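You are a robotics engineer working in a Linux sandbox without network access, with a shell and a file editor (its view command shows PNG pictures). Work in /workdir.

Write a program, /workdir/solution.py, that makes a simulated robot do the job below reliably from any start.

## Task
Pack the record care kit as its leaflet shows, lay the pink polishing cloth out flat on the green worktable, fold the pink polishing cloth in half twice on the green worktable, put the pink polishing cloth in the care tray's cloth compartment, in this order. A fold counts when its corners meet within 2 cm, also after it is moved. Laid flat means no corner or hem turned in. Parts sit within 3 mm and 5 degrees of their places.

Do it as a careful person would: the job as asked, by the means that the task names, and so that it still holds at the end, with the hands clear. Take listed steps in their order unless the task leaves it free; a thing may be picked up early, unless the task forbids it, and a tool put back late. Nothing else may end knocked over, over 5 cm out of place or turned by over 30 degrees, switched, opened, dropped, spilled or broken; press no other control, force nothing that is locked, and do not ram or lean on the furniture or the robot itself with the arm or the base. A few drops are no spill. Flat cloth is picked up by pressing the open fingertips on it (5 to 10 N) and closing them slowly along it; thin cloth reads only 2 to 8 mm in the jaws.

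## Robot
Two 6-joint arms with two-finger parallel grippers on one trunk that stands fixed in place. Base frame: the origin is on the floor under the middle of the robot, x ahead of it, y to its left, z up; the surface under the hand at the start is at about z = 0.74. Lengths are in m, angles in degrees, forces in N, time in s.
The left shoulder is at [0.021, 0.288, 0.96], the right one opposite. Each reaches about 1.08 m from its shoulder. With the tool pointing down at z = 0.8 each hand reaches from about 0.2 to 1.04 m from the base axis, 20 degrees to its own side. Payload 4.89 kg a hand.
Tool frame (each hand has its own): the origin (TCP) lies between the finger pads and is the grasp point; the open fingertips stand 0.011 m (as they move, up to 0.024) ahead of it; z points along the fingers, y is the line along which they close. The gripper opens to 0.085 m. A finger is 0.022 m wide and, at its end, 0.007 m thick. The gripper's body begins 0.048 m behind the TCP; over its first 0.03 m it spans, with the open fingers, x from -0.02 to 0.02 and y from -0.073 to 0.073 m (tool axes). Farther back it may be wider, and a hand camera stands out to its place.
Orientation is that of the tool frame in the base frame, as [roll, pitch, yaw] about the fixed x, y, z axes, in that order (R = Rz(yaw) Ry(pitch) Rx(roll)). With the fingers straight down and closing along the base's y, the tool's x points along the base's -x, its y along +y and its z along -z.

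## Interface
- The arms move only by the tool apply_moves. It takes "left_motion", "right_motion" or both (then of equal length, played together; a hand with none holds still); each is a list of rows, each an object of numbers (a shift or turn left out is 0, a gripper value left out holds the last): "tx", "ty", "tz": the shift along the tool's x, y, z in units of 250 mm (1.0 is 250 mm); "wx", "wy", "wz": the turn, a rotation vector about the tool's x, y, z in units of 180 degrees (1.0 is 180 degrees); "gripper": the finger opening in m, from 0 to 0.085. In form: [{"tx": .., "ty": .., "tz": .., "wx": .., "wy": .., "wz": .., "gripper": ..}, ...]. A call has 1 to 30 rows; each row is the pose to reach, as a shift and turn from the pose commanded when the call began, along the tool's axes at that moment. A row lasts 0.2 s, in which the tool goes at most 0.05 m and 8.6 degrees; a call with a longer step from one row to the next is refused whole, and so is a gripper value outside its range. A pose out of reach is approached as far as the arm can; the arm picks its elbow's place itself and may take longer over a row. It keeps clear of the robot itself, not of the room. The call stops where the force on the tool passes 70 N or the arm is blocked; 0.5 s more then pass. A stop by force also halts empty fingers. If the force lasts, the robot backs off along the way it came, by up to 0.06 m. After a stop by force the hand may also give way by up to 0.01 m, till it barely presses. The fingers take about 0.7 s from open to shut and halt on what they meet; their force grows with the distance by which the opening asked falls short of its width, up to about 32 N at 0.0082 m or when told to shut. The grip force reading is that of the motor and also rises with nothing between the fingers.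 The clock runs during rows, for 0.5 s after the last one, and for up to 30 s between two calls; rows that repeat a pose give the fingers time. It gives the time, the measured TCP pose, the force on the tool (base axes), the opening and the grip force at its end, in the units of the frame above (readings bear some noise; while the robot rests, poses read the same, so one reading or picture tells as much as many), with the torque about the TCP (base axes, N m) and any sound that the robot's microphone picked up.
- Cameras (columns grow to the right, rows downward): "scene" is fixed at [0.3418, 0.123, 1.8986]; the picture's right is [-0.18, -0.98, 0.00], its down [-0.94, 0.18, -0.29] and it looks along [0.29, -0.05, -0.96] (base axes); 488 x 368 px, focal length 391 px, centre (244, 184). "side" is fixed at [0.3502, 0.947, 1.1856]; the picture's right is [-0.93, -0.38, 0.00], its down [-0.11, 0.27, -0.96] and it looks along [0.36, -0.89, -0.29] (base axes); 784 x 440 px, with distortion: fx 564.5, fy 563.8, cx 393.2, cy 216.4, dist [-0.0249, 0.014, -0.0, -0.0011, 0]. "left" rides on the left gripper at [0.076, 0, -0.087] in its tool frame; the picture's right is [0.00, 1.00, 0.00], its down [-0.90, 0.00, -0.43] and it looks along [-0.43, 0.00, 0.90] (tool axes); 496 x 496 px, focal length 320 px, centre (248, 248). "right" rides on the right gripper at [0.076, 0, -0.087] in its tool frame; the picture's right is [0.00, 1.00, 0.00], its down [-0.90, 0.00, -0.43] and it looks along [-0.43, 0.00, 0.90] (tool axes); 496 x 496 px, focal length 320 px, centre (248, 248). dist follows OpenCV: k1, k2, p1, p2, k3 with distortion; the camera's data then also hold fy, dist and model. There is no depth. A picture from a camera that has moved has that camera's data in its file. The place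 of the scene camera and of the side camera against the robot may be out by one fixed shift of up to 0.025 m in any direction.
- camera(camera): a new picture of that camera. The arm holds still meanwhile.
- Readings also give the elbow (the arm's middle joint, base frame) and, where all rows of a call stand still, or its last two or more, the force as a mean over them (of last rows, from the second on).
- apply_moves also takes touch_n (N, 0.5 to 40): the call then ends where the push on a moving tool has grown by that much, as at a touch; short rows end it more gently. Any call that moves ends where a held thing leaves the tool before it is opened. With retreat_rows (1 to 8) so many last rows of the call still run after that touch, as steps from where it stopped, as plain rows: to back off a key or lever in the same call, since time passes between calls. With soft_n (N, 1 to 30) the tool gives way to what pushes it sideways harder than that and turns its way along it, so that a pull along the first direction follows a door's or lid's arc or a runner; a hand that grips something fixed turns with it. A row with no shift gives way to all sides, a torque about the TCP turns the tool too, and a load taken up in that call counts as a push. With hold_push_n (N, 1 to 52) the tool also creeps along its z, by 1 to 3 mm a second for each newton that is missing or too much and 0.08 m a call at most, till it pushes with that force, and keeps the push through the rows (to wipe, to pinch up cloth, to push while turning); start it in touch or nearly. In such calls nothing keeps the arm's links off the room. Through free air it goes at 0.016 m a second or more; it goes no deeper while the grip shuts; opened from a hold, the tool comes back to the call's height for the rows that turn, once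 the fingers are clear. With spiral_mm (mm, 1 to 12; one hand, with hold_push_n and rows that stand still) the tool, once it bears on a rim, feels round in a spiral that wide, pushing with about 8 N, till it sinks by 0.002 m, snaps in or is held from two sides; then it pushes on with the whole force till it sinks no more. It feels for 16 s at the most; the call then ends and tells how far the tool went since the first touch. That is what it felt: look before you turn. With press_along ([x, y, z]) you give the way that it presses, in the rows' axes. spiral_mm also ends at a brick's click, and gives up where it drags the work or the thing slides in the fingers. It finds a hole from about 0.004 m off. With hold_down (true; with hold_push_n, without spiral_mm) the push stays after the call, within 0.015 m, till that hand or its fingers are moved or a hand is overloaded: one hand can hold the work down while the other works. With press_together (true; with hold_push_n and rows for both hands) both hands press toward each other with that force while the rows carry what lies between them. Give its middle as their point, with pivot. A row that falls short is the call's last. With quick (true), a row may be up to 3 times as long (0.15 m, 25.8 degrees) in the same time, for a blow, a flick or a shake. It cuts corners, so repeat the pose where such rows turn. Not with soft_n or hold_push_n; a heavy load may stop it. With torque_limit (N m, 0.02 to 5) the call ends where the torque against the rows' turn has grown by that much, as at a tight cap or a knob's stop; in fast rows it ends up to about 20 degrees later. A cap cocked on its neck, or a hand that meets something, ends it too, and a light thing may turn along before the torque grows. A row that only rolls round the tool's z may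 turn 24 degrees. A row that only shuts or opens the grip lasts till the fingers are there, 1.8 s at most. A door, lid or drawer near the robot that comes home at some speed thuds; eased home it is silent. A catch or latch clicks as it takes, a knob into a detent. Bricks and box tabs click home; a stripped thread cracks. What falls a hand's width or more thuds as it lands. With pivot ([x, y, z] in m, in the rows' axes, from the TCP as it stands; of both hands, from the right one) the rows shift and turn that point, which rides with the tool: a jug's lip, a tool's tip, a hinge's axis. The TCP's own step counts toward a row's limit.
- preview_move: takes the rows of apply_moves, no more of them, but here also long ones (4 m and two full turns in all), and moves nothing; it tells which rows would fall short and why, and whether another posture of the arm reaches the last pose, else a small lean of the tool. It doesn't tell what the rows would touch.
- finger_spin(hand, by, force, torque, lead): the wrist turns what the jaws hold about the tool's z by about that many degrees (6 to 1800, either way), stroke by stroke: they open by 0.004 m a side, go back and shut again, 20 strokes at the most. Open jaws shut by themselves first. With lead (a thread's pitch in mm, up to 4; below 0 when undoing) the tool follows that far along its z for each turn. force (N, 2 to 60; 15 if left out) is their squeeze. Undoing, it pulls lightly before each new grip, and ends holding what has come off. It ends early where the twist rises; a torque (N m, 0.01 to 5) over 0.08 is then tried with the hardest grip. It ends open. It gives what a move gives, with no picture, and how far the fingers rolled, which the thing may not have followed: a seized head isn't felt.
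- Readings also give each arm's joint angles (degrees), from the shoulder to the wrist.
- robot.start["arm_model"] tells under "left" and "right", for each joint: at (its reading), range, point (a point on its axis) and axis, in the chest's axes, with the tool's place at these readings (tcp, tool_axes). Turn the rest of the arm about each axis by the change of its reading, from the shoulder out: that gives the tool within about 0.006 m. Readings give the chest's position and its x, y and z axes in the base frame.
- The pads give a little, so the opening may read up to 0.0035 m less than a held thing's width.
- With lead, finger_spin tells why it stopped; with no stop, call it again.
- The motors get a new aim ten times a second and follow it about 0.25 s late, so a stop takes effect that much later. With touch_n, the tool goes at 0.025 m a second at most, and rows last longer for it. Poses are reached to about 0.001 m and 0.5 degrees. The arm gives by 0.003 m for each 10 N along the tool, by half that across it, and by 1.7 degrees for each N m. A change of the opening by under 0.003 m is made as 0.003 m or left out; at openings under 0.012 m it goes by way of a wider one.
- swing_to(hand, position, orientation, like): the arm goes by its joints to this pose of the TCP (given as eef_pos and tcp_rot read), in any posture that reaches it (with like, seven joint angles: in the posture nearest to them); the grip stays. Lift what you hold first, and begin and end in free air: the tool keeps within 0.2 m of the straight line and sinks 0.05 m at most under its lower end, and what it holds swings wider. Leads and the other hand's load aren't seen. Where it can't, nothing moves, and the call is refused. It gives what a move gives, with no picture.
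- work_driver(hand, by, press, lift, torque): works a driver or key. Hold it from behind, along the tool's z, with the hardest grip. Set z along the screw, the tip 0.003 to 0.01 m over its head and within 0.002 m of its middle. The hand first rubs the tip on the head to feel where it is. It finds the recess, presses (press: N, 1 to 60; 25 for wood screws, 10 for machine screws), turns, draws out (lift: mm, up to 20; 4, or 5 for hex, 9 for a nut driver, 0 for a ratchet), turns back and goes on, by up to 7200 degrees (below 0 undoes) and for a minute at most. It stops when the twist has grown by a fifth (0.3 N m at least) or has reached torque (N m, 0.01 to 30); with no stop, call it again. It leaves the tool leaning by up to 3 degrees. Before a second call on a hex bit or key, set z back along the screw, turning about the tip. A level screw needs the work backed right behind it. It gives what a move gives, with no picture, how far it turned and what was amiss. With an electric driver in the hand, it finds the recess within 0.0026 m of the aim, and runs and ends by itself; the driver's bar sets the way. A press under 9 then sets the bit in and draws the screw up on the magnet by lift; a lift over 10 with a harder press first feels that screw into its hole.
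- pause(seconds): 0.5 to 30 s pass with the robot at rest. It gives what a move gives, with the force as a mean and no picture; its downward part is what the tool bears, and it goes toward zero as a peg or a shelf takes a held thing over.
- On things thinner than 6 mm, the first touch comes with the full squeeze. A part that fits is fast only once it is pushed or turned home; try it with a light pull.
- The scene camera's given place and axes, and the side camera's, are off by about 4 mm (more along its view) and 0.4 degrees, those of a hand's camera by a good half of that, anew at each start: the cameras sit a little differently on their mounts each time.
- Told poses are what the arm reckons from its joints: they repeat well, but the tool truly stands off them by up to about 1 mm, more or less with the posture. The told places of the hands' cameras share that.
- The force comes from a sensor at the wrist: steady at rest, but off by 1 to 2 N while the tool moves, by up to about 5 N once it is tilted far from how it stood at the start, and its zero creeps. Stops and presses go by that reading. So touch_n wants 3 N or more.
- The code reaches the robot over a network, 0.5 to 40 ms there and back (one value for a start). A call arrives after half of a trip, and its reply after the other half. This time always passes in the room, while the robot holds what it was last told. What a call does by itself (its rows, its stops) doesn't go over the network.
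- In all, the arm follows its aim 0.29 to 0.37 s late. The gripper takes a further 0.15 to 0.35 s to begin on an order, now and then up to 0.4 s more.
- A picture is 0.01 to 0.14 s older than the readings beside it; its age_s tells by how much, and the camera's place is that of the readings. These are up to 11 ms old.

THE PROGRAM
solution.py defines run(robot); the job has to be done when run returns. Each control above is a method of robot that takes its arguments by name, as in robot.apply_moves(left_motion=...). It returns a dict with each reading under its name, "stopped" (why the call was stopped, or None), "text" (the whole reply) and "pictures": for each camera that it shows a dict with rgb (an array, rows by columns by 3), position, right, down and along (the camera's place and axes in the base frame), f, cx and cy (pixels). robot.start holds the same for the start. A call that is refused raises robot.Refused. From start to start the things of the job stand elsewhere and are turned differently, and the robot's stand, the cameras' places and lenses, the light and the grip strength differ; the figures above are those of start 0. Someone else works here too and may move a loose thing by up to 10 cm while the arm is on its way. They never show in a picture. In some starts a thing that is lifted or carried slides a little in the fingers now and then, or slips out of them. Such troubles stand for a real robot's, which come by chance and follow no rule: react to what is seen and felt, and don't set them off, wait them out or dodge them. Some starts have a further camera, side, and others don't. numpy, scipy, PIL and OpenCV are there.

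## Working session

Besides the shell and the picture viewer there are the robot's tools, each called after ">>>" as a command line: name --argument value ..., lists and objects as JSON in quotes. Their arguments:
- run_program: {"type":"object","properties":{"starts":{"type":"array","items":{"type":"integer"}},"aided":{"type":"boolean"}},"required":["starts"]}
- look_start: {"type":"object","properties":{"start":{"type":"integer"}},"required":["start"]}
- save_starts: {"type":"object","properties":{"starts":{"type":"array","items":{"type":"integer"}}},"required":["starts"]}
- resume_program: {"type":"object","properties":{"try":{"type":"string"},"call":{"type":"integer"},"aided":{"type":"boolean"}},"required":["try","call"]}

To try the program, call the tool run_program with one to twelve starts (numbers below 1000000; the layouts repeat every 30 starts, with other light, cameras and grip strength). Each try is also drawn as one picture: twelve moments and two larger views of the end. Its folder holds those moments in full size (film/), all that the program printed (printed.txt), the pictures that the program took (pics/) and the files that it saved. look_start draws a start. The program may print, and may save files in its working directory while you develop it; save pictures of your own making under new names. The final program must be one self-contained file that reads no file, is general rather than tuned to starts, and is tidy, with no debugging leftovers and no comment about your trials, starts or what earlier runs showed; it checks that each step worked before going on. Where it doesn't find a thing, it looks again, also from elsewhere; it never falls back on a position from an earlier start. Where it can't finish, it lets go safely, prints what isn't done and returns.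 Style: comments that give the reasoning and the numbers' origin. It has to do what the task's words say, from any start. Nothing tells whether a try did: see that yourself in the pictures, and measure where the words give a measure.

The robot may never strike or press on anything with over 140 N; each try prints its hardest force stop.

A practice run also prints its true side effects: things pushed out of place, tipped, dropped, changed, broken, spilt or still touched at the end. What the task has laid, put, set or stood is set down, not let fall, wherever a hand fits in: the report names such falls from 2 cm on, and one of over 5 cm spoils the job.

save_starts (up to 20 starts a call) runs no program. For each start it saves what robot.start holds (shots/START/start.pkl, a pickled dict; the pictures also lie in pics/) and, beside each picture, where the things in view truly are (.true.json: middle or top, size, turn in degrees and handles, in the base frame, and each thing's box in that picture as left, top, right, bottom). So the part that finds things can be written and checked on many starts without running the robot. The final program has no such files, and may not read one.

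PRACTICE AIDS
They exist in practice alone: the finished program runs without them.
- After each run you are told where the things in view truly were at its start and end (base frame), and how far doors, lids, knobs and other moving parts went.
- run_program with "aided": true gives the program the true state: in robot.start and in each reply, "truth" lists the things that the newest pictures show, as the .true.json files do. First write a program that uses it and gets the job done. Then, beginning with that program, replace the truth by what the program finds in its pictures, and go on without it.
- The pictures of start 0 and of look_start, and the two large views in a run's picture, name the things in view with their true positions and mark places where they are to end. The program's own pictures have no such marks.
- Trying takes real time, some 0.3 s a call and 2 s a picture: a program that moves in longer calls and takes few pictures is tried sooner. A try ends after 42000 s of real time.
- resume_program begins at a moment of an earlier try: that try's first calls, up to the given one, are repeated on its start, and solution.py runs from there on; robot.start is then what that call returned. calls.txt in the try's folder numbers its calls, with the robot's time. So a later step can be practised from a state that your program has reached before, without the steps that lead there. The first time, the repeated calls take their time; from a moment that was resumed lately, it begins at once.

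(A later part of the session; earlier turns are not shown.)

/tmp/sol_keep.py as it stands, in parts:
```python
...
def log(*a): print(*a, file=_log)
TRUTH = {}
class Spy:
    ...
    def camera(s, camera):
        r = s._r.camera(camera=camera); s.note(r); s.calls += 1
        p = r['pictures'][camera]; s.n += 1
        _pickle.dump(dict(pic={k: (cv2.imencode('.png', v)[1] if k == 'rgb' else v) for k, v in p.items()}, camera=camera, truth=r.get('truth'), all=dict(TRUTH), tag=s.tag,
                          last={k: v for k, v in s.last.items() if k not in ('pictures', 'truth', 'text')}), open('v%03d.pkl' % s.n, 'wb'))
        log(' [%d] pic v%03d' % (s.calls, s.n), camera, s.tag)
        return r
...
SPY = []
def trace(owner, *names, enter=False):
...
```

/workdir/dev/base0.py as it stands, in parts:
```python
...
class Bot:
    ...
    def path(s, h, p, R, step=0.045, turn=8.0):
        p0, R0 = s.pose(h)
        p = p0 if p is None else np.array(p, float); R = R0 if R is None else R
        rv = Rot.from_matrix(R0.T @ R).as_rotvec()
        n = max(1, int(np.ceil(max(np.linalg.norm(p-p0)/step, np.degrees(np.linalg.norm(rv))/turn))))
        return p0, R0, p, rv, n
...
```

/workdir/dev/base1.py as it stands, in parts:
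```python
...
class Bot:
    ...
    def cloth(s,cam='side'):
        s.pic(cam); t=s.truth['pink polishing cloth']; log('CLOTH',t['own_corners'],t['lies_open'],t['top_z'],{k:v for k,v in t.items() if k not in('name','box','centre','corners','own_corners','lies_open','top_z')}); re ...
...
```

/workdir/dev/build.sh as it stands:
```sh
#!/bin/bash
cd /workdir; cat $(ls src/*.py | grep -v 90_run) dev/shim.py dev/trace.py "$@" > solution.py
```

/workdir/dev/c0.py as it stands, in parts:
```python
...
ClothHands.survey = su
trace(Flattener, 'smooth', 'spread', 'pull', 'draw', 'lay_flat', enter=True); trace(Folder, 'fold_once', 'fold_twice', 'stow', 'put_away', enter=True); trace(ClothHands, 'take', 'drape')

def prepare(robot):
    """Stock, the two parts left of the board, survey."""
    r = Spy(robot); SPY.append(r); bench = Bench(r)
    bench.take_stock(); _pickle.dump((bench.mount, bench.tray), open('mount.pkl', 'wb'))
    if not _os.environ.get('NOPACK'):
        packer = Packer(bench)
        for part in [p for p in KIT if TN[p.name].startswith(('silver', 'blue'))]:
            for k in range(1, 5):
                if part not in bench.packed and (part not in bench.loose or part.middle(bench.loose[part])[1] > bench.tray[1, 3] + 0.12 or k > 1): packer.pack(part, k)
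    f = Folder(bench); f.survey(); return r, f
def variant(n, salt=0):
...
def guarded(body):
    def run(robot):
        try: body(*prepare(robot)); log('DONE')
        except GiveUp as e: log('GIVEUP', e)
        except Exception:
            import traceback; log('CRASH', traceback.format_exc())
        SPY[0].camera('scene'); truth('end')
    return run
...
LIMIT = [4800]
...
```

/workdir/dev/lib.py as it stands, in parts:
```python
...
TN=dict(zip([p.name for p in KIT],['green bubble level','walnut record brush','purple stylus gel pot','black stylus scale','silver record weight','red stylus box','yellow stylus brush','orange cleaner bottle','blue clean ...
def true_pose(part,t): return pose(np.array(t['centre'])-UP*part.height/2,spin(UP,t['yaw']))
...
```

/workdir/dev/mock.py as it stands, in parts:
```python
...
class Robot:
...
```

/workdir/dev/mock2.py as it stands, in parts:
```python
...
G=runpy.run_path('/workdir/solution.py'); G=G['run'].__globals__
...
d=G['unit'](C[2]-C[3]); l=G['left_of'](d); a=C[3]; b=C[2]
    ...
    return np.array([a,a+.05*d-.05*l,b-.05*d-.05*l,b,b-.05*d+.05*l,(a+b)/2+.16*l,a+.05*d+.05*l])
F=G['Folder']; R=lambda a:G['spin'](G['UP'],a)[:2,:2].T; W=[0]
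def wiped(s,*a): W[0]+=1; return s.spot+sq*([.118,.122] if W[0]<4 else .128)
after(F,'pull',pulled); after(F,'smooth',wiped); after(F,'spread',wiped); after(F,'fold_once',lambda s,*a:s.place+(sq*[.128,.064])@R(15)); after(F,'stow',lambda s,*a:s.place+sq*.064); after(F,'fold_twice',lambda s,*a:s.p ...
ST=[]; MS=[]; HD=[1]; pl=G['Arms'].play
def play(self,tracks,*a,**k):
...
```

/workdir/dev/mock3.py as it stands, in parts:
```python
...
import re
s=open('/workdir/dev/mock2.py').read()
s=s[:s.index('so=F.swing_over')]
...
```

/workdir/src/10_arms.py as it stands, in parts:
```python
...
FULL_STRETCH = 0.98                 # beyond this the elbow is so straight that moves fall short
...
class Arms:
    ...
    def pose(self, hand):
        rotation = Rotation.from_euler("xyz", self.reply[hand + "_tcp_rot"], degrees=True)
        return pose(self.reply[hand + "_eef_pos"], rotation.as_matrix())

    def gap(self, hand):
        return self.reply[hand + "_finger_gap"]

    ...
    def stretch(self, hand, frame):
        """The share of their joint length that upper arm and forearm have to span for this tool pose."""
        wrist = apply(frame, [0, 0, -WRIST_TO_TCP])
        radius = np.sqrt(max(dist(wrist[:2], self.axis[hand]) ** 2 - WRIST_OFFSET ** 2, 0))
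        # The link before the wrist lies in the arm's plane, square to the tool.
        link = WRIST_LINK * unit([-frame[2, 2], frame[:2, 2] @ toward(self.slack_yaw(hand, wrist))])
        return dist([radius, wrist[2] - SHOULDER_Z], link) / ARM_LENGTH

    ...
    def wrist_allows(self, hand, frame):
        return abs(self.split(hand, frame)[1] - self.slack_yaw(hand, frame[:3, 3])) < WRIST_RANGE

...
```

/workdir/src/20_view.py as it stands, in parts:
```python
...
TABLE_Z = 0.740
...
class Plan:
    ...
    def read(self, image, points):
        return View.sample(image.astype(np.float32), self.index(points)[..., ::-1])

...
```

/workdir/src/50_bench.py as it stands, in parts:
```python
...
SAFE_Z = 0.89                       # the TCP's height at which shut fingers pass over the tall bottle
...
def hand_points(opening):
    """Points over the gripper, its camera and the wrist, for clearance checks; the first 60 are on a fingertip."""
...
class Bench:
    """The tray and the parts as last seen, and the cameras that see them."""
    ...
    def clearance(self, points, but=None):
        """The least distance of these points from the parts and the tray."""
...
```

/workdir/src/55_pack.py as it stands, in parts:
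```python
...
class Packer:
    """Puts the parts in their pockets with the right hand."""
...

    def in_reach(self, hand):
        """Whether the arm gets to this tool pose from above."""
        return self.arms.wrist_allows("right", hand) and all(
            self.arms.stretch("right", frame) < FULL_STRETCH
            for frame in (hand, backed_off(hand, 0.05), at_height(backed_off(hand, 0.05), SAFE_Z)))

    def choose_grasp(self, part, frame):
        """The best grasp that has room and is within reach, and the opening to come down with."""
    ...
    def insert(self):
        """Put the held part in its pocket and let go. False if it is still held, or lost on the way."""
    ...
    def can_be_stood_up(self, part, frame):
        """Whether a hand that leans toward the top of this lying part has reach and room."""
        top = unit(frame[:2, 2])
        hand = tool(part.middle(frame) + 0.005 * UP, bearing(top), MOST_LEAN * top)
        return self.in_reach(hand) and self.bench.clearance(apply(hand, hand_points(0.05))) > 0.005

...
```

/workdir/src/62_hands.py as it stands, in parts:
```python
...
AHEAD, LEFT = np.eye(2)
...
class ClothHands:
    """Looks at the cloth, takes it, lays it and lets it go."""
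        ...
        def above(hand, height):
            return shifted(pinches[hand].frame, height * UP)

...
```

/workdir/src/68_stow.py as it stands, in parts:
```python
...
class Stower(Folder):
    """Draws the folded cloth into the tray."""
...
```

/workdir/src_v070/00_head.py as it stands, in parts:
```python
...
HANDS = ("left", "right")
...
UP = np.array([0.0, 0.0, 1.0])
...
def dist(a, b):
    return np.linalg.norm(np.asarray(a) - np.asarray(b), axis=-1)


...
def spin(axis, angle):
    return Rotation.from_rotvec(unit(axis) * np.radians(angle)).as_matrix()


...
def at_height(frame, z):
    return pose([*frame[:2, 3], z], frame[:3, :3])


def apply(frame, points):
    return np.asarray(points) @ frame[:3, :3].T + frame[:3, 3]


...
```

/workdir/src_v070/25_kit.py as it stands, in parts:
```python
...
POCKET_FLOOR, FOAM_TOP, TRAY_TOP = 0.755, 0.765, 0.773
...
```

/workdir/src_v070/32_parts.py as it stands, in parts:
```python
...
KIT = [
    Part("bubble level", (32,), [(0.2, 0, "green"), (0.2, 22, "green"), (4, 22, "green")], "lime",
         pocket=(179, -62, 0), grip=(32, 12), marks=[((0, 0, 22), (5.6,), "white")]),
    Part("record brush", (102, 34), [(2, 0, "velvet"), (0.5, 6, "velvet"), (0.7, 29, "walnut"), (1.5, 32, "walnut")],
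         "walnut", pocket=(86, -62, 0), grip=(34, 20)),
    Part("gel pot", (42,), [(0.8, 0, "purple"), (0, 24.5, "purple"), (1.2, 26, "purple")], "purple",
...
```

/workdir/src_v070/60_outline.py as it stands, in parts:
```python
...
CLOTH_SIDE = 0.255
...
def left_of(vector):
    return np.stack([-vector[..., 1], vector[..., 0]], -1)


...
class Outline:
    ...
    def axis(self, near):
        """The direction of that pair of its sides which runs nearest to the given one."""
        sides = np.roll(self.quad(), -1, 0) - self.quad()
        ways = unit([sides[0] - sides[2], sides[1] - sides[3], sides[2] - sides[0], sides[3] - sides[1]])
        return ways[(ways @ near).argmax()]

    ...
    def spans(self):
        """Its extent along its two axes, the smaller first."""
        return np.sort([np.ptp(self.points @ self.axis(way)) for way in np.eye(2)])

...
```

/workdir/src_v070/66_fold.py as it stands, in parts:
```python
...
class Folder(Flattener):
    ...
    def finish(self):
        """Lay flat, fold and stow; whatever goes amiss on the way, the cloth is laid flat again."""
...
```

```bash
cd /workdir; python - <<'EOF'
p='src/55_pack.py'; s=open(p).read()
s=s.replace('''    def in_reach(self, hand):
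        """Whether the arm gets to this tool pose from above."""
        return self.arms.wrist_allows("right", hand) and all(
            self.arms.stretch("right", frame) < FULL_STRETCH
''','''    def in_reach(self, hand, stretch=1.0):
        """Whether the arm gets to this tool pose from above."""
        return self.arms.wrist_allows("right", hand) and all(
            self.arms.stretch("right", frame) < stretch
''')
s=s.replace("return self.in_reach(hand) and self.bench.clearance(apply(hand, hand_points(0.05))) > 0.005","return self.in_reach(hand, 0.95) and self.bench.clearance(apply(hand, hand_points(0.05))) > 0.005")
open(p,'w').write(s)
EOF
cat > /tmp/r.py <<'EOF'
import sys; sys.path.insert(0,'/workdir/dev')
from lib import *
from mock import Robot
for n in range(30):
    r=Robot(n); b=Bench(r); T={t['name']:t for t in r.truth}; p=Packer(b); out=[]
    t=T['record care tray']; b.tray=pose([*t['centre'][:2],0],spin(UP,t['yaw']))
    b.loose={q:true_pose(q,T[TN[q.name]]) for q in KIT if TN[q.name] in T}
    for q,f in b.loose.items():
        g,o=p.choose_grasp(q,f); h=f@g.frame; out.append((b.arms.stretch('right',at_height(h,SAFE_Z)),q.name,f[:2,3].round(2)))
    s,name,xy=max(out,key=lambda e:e[0]); print(n,'%.2f'%s,name,xy,end=' | ')
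EOF
python /tmp/r.py; grep -h "moved" runs/*/printed.txt | head; grep -il "someone\|moved" runs/0[56]*/calls.txt | head
```

```text
0 0.66 blue bottle [0.45 0.07] | 1 0.79 blue bottle [0.56 0.12] | 2 0.86 blue bottle [0.64 0.12] | 3 0.85 blue bottle [0.61 0.14] | 4 0.85 blue bottle [0.48 0.24] | 5 0.75 blue bottle [0.45 0.16] | 6 0.66 blue bottle [0.42 0.09] | 7 0.79 blue bottle [0.52 0.16] | 8 0.67 blue bottle [0.43 0.1 ] | 9 0.61 record weight [0.4  0.06] | 10 0.69 record weight [0.54 0.02] | 11 0.56 blue bottle [ 0.44 -0.04] | 12 0.75 blue bottle [0.47 0.15] | 13 0.67 blue bottle [0.52 0.02] | 14 0.70 blue bottle [0.5  0.07] | 15 0.59 blue bottle [ 0.48 -0.03] | 16 0.86 record weight [0.65 0.1 ] | 17 0.54 blue bottle [0.33 0.02] | 18 0.56 record weight [0.36 0.03] | 19 0.71 blue bottle [0.46 0.12] | 20 0.83 blue bottle [0.6  0.13] | 21 0.83 record weight [0.6  0.12] | 22 0.70 record weight [0.5  0.07] | 23 0.59 record weight [0.43 0.01] | 24 0.73 blue bottle [0.55 0.06] | 25 0.66 blue bottle [0.41 0.09] | 26 0.66 blue bottle [0.48 0.04] | 27 0.74 record weight [0.52 0.1 ] | 28 0.73 blue bottle [0.47 0.13] | 29 0.60 blue bottle [0.4  0.04] | Refused: row 1 steps farther than a row can; nothing moved
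Refused: row 1 steps farther than a row can; nothing moved
```

```bash
cd /workdir; grep -l "Refused" runs/*/printed.txt runs/*/log.txt; cat > dev/n1.py <<'EOF'
LIMIT[0] = int(_os.environ.get('LIM', 2300))
import random as _random
ORDER = [0, 1, 2, 3]; AX = [AHEAD]
def look_truth():
    SPY[0].camera('scene'); return np.array(TRUTH['pink polishing cloth']['own_corners']) * 1000, 1000 * (TRUTH['pink polishing cloth']['top_z'] - TABLE_Z)
def now_truth(): return np.array(TRUTH['pink polishing cloth']['own_corners']) * 1000, 1000 * (TRUTH['pink polishing cloth']['top_z'] - TABLE_Z)
def f0(a): return ' '.join('%4.0f' % x for x in a)
def strip_order(u):
    S, top = now_truth(); far = np.argsort(-S[:, :2] @ u)
    a, b = far[:2]; na = [k for k in far[2:] if (k - a) % 2][0]; nb = [k for k in far[2:] if k != na][0]
    ORDER[:] = [a, b, nb, na] if S[a, 2] + S[na, 2] > S[b, 2] + S[nb, 2] else [b, a, na, nb]
    return S[ORDER], top
def rec(tag, cloth):
    u = AX[0]; F, top = now_truth(); F = F[ORDER]; D = F - F[0]
    err = max(dist(a, b) for a in F for b in F)
    log('R', tag, 'v%d' % SPY[0].n, '| al', f0(D[1:, :2] @ u), 'lat', f0(D[1:, :2] @ left_of(u)), 'dz', f0(D[1:, 2]), 'top %.0f' % top, '| err %.0f' % err, 'spans %s' % (1000 * cloth.spans()).round(1), 'real %.0f' % (_time.time() - SPY[0].t0))
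_lf = lies_folded
def lies_folded(cloth, length, tol):
    ok = _lf(cloth, length, tol)
    try:
        if length > 0.2:
            u = AX[0] = -left_of(cloth.axis(LEFT)); S, top = strip_order(u); v = left_of(u)
            log('R strip', ok, 'v%d' % SPY[0].n, 'far', f0([(S[1] - S[0])[:2] @ u, (S[1] - S[0])[:2] @ v]), 'near', f0([(S[2] - S[3])[:2] @ u, (S[2] - S[3])[:2] @ v]), 'top %.0f' % top, 'spans', (1000 * cloth.spans()).round(), 'real %.0f' % (_time.time() - SPY[0].t0))
        else: rec('quarter %s' % ok, cloth)
    except Exception as e: log('R ?', ok, (1000 * cloth.spans()).round())
    return ok
_see3 = ClothHands.see
def see3(self, *a, **k):
    o = _see3(self, *a, **k)
    if len(a) > 1 and a[1] > POCKET_FLOOR:
        rec('tray', o); _pickle.dump((self.bench.tray, self.bench.mount, self.bench.gains), open('tray%d.pkl' % SPY[0].n, 'wb'))
    return o
ClothHands.see = see3
_pa = Stower.put_away
def pa(self, *a):
    ok = _pa(self, *a); log('R put_away', ok); return ok
Stower.put_away = pa
def tell(owner, name, text):
    old = getattr(owner, name)
    def g(self, *a, **k):
        r = old(self, *a, **k); log('R', name, text(self, r, *a)); return r
    setattr(owner, name, g)
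tell(Folder, 'raise_arch', lambda s, r, fold, hems, out: 'None' if r is None else '%s gap %.1f' % ((1000 * (r - hems)).round(), 1000 * s.arms.gap('right')))
tell(Folder, 'clamp_arch', lambda s, r, *a: '%s %.1f' % (r, 1000 * s.arms.gap('left')))
tell(Flattener, 'lay_flat', lambda s, r: 'open %s area %.3f real %.0f' % (TRUTH['pink polishing cloth']['lies_open'], r.area / CLOTH_SIDE ** 2, _time.time() - SPY[0].t0))
_tk = ClothHands.take
def tk(self, *a, **k):
    r = _tk(self, *a, **k)
    if SPY[0].tag.startswith('stow'): log('R stowgrip', r, *['%.1f' % (1000 * self.arms.gap(h)) for h in k if h in HANDS])
    return r
ClothHands.take = tk
trace(Packer, 'pack', enter=True); trace(Packer, 'pick', 'insert', 'set_down', 'all_seated')
EOF
cat > dev/n2.py <<'EOF'
def body(r, f): f.finish()
run = guarded(body)
EOF
sed -i "s/trace(Folder, 'fold_once', 'fold_twice', 'stow', 'put_away', enter=True)/trace(Folder, 'fold_once', 'fold_twice', enter=True); trace(Stower, 'stow', 'put_away', enter=True)/; s/f = Folder(bench); f.survey(); return r, f/f = Stower(bench); return r, f/" dev/c0.py
sed -i "s/F=G\['Folder'\]/F=G['Stower']/" dev/mock2.py
python - <<'EOF'
p='/workdir/dev/mock2.py'; s=open(p).read()
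s=s.replace("ST=[]; MS=[]","""HE=[0]
def he(view,near,out):
    HE[0]+=1; l=G['left_of'](out); h=.128 if HE[0]%2 else .11; return np.array([near-h*l,near+h*l])-(0 if HE[0]%2 else .012)*out
G['hem_ends']=he
ST=[]; MS=[]""")
open(p,'w').write(s)
EOF
dev/build.sh dev/c0.py dev/n1.py dev/n2.py; for n in 0 4 12 16; do python dev/mock2.py $n; grep -E "^R |CRASH|GIVEUP|DONE|OVERS" /tmp/mock/log.txt | cut -c1-100 | head -12; done
```

```text
runs/007_start11/printed.txt
runs/020_start18/printed.txt
0 sim time 203 max stretch 0.949
min stretch 0.26 least hand distance 0.017
R lay_flat open 0.26 area 1.009 real 1
R strip True v17 far   26  181 near  110   74 top 53 spans [129. 257.] real 1
R raise_arch [  3. -12.] gap 1.6
R clamp_arch True 1.6
R quarter True v22 | al   26  -16 -126 lat  181  113   39 dz    0    0   31 top 53 | err 210 spans [
R stowgrip True 1.6
R tray v26 | al   26  -16 -126 lat  181  113   39 dz    0    0   31 top 53 | err 210 spans [128.1 12
R put_away True
DONE
4 sim time 204 max stretch 0.975
min stretch 0.21 least hand distance 0.017
R lay_flat open 0.36 area 1.006 real 1
R strip True v17 far   64 -232 near   87   14 top 64 spans [129. 257.] real 1
R raise_arch [  3. -12.] gap 1.6
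R clamp_arch True 1.6
R quarter True v22 | al   64  -21 -108 lat -232 -101 -115 dz  -12  -12  -12 top 64 | err 241 spans [
R stowgrip True 1.6
R tray v26 | al   64  -21 -108 lat -232 -101 -115 dz  -12  -12  -12 top 64 | err 241 spans [128.1 12
R put_away True
DONE
12 sim time 206 max stretch 0.969
min stretch 0.22 least hand distance 0.017
R lay_flat open 0.3 area 1.004 real 1
R strip True v17 far   25 -106 near -109 -130 top 64 spans [129. 257.] real 1
R raise_arch [  3. -12.] gap 1.6
R clamp_arch True 1.6
R quarter True v22 | al   25 -122  -13 lat -106  -42   88 dz    0    0    2 top 64 | err 198 spans [
R stowgrip True 1.6
R tray v26 | al   25 -122  -13 lat -106  -42   88 dz    0    0    2 top 64 | err 198 spans [128.7 12
R put_away True
DONE
16 sim time 199 max stretch 0.976
min stretch 0.31 least hand distance 0.017
R lay_flat open 0.28 area 1.005 real 1
R strip True v17 far  -85   64 near   23   96 top 61 spans [129. 257.] real 1
R raise_arch [  3. -12.] gap 1.6
R clamp_arch True 1.6
R quarter True v22 | al  -85 -105 -127 lat   64  146   50 dz   -1   -1   -1 top 61 | err 180 spans [
R stowgrip True 1.6
R tray v26 | al  -85 -105 -127 lat   64  146   50 dz   -1   -1   -1 top 61 | err 180 spans [128.1 12
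R put_away True
DONE
```

```bash
cd /workdir; sed -i "s/LIMIT\[0\] = int(_os.environ.get('LIM', 2300))/LIMIT[0] = 1500/" dev/n1.py; dev/build.sh dev/c0.py dev/n1.py dev/n2.py; python dev/mock2.py 8
```

```text
8 sim time 204 max stretch 0.949
min stretch 0.26 least hand distance 0.017
```

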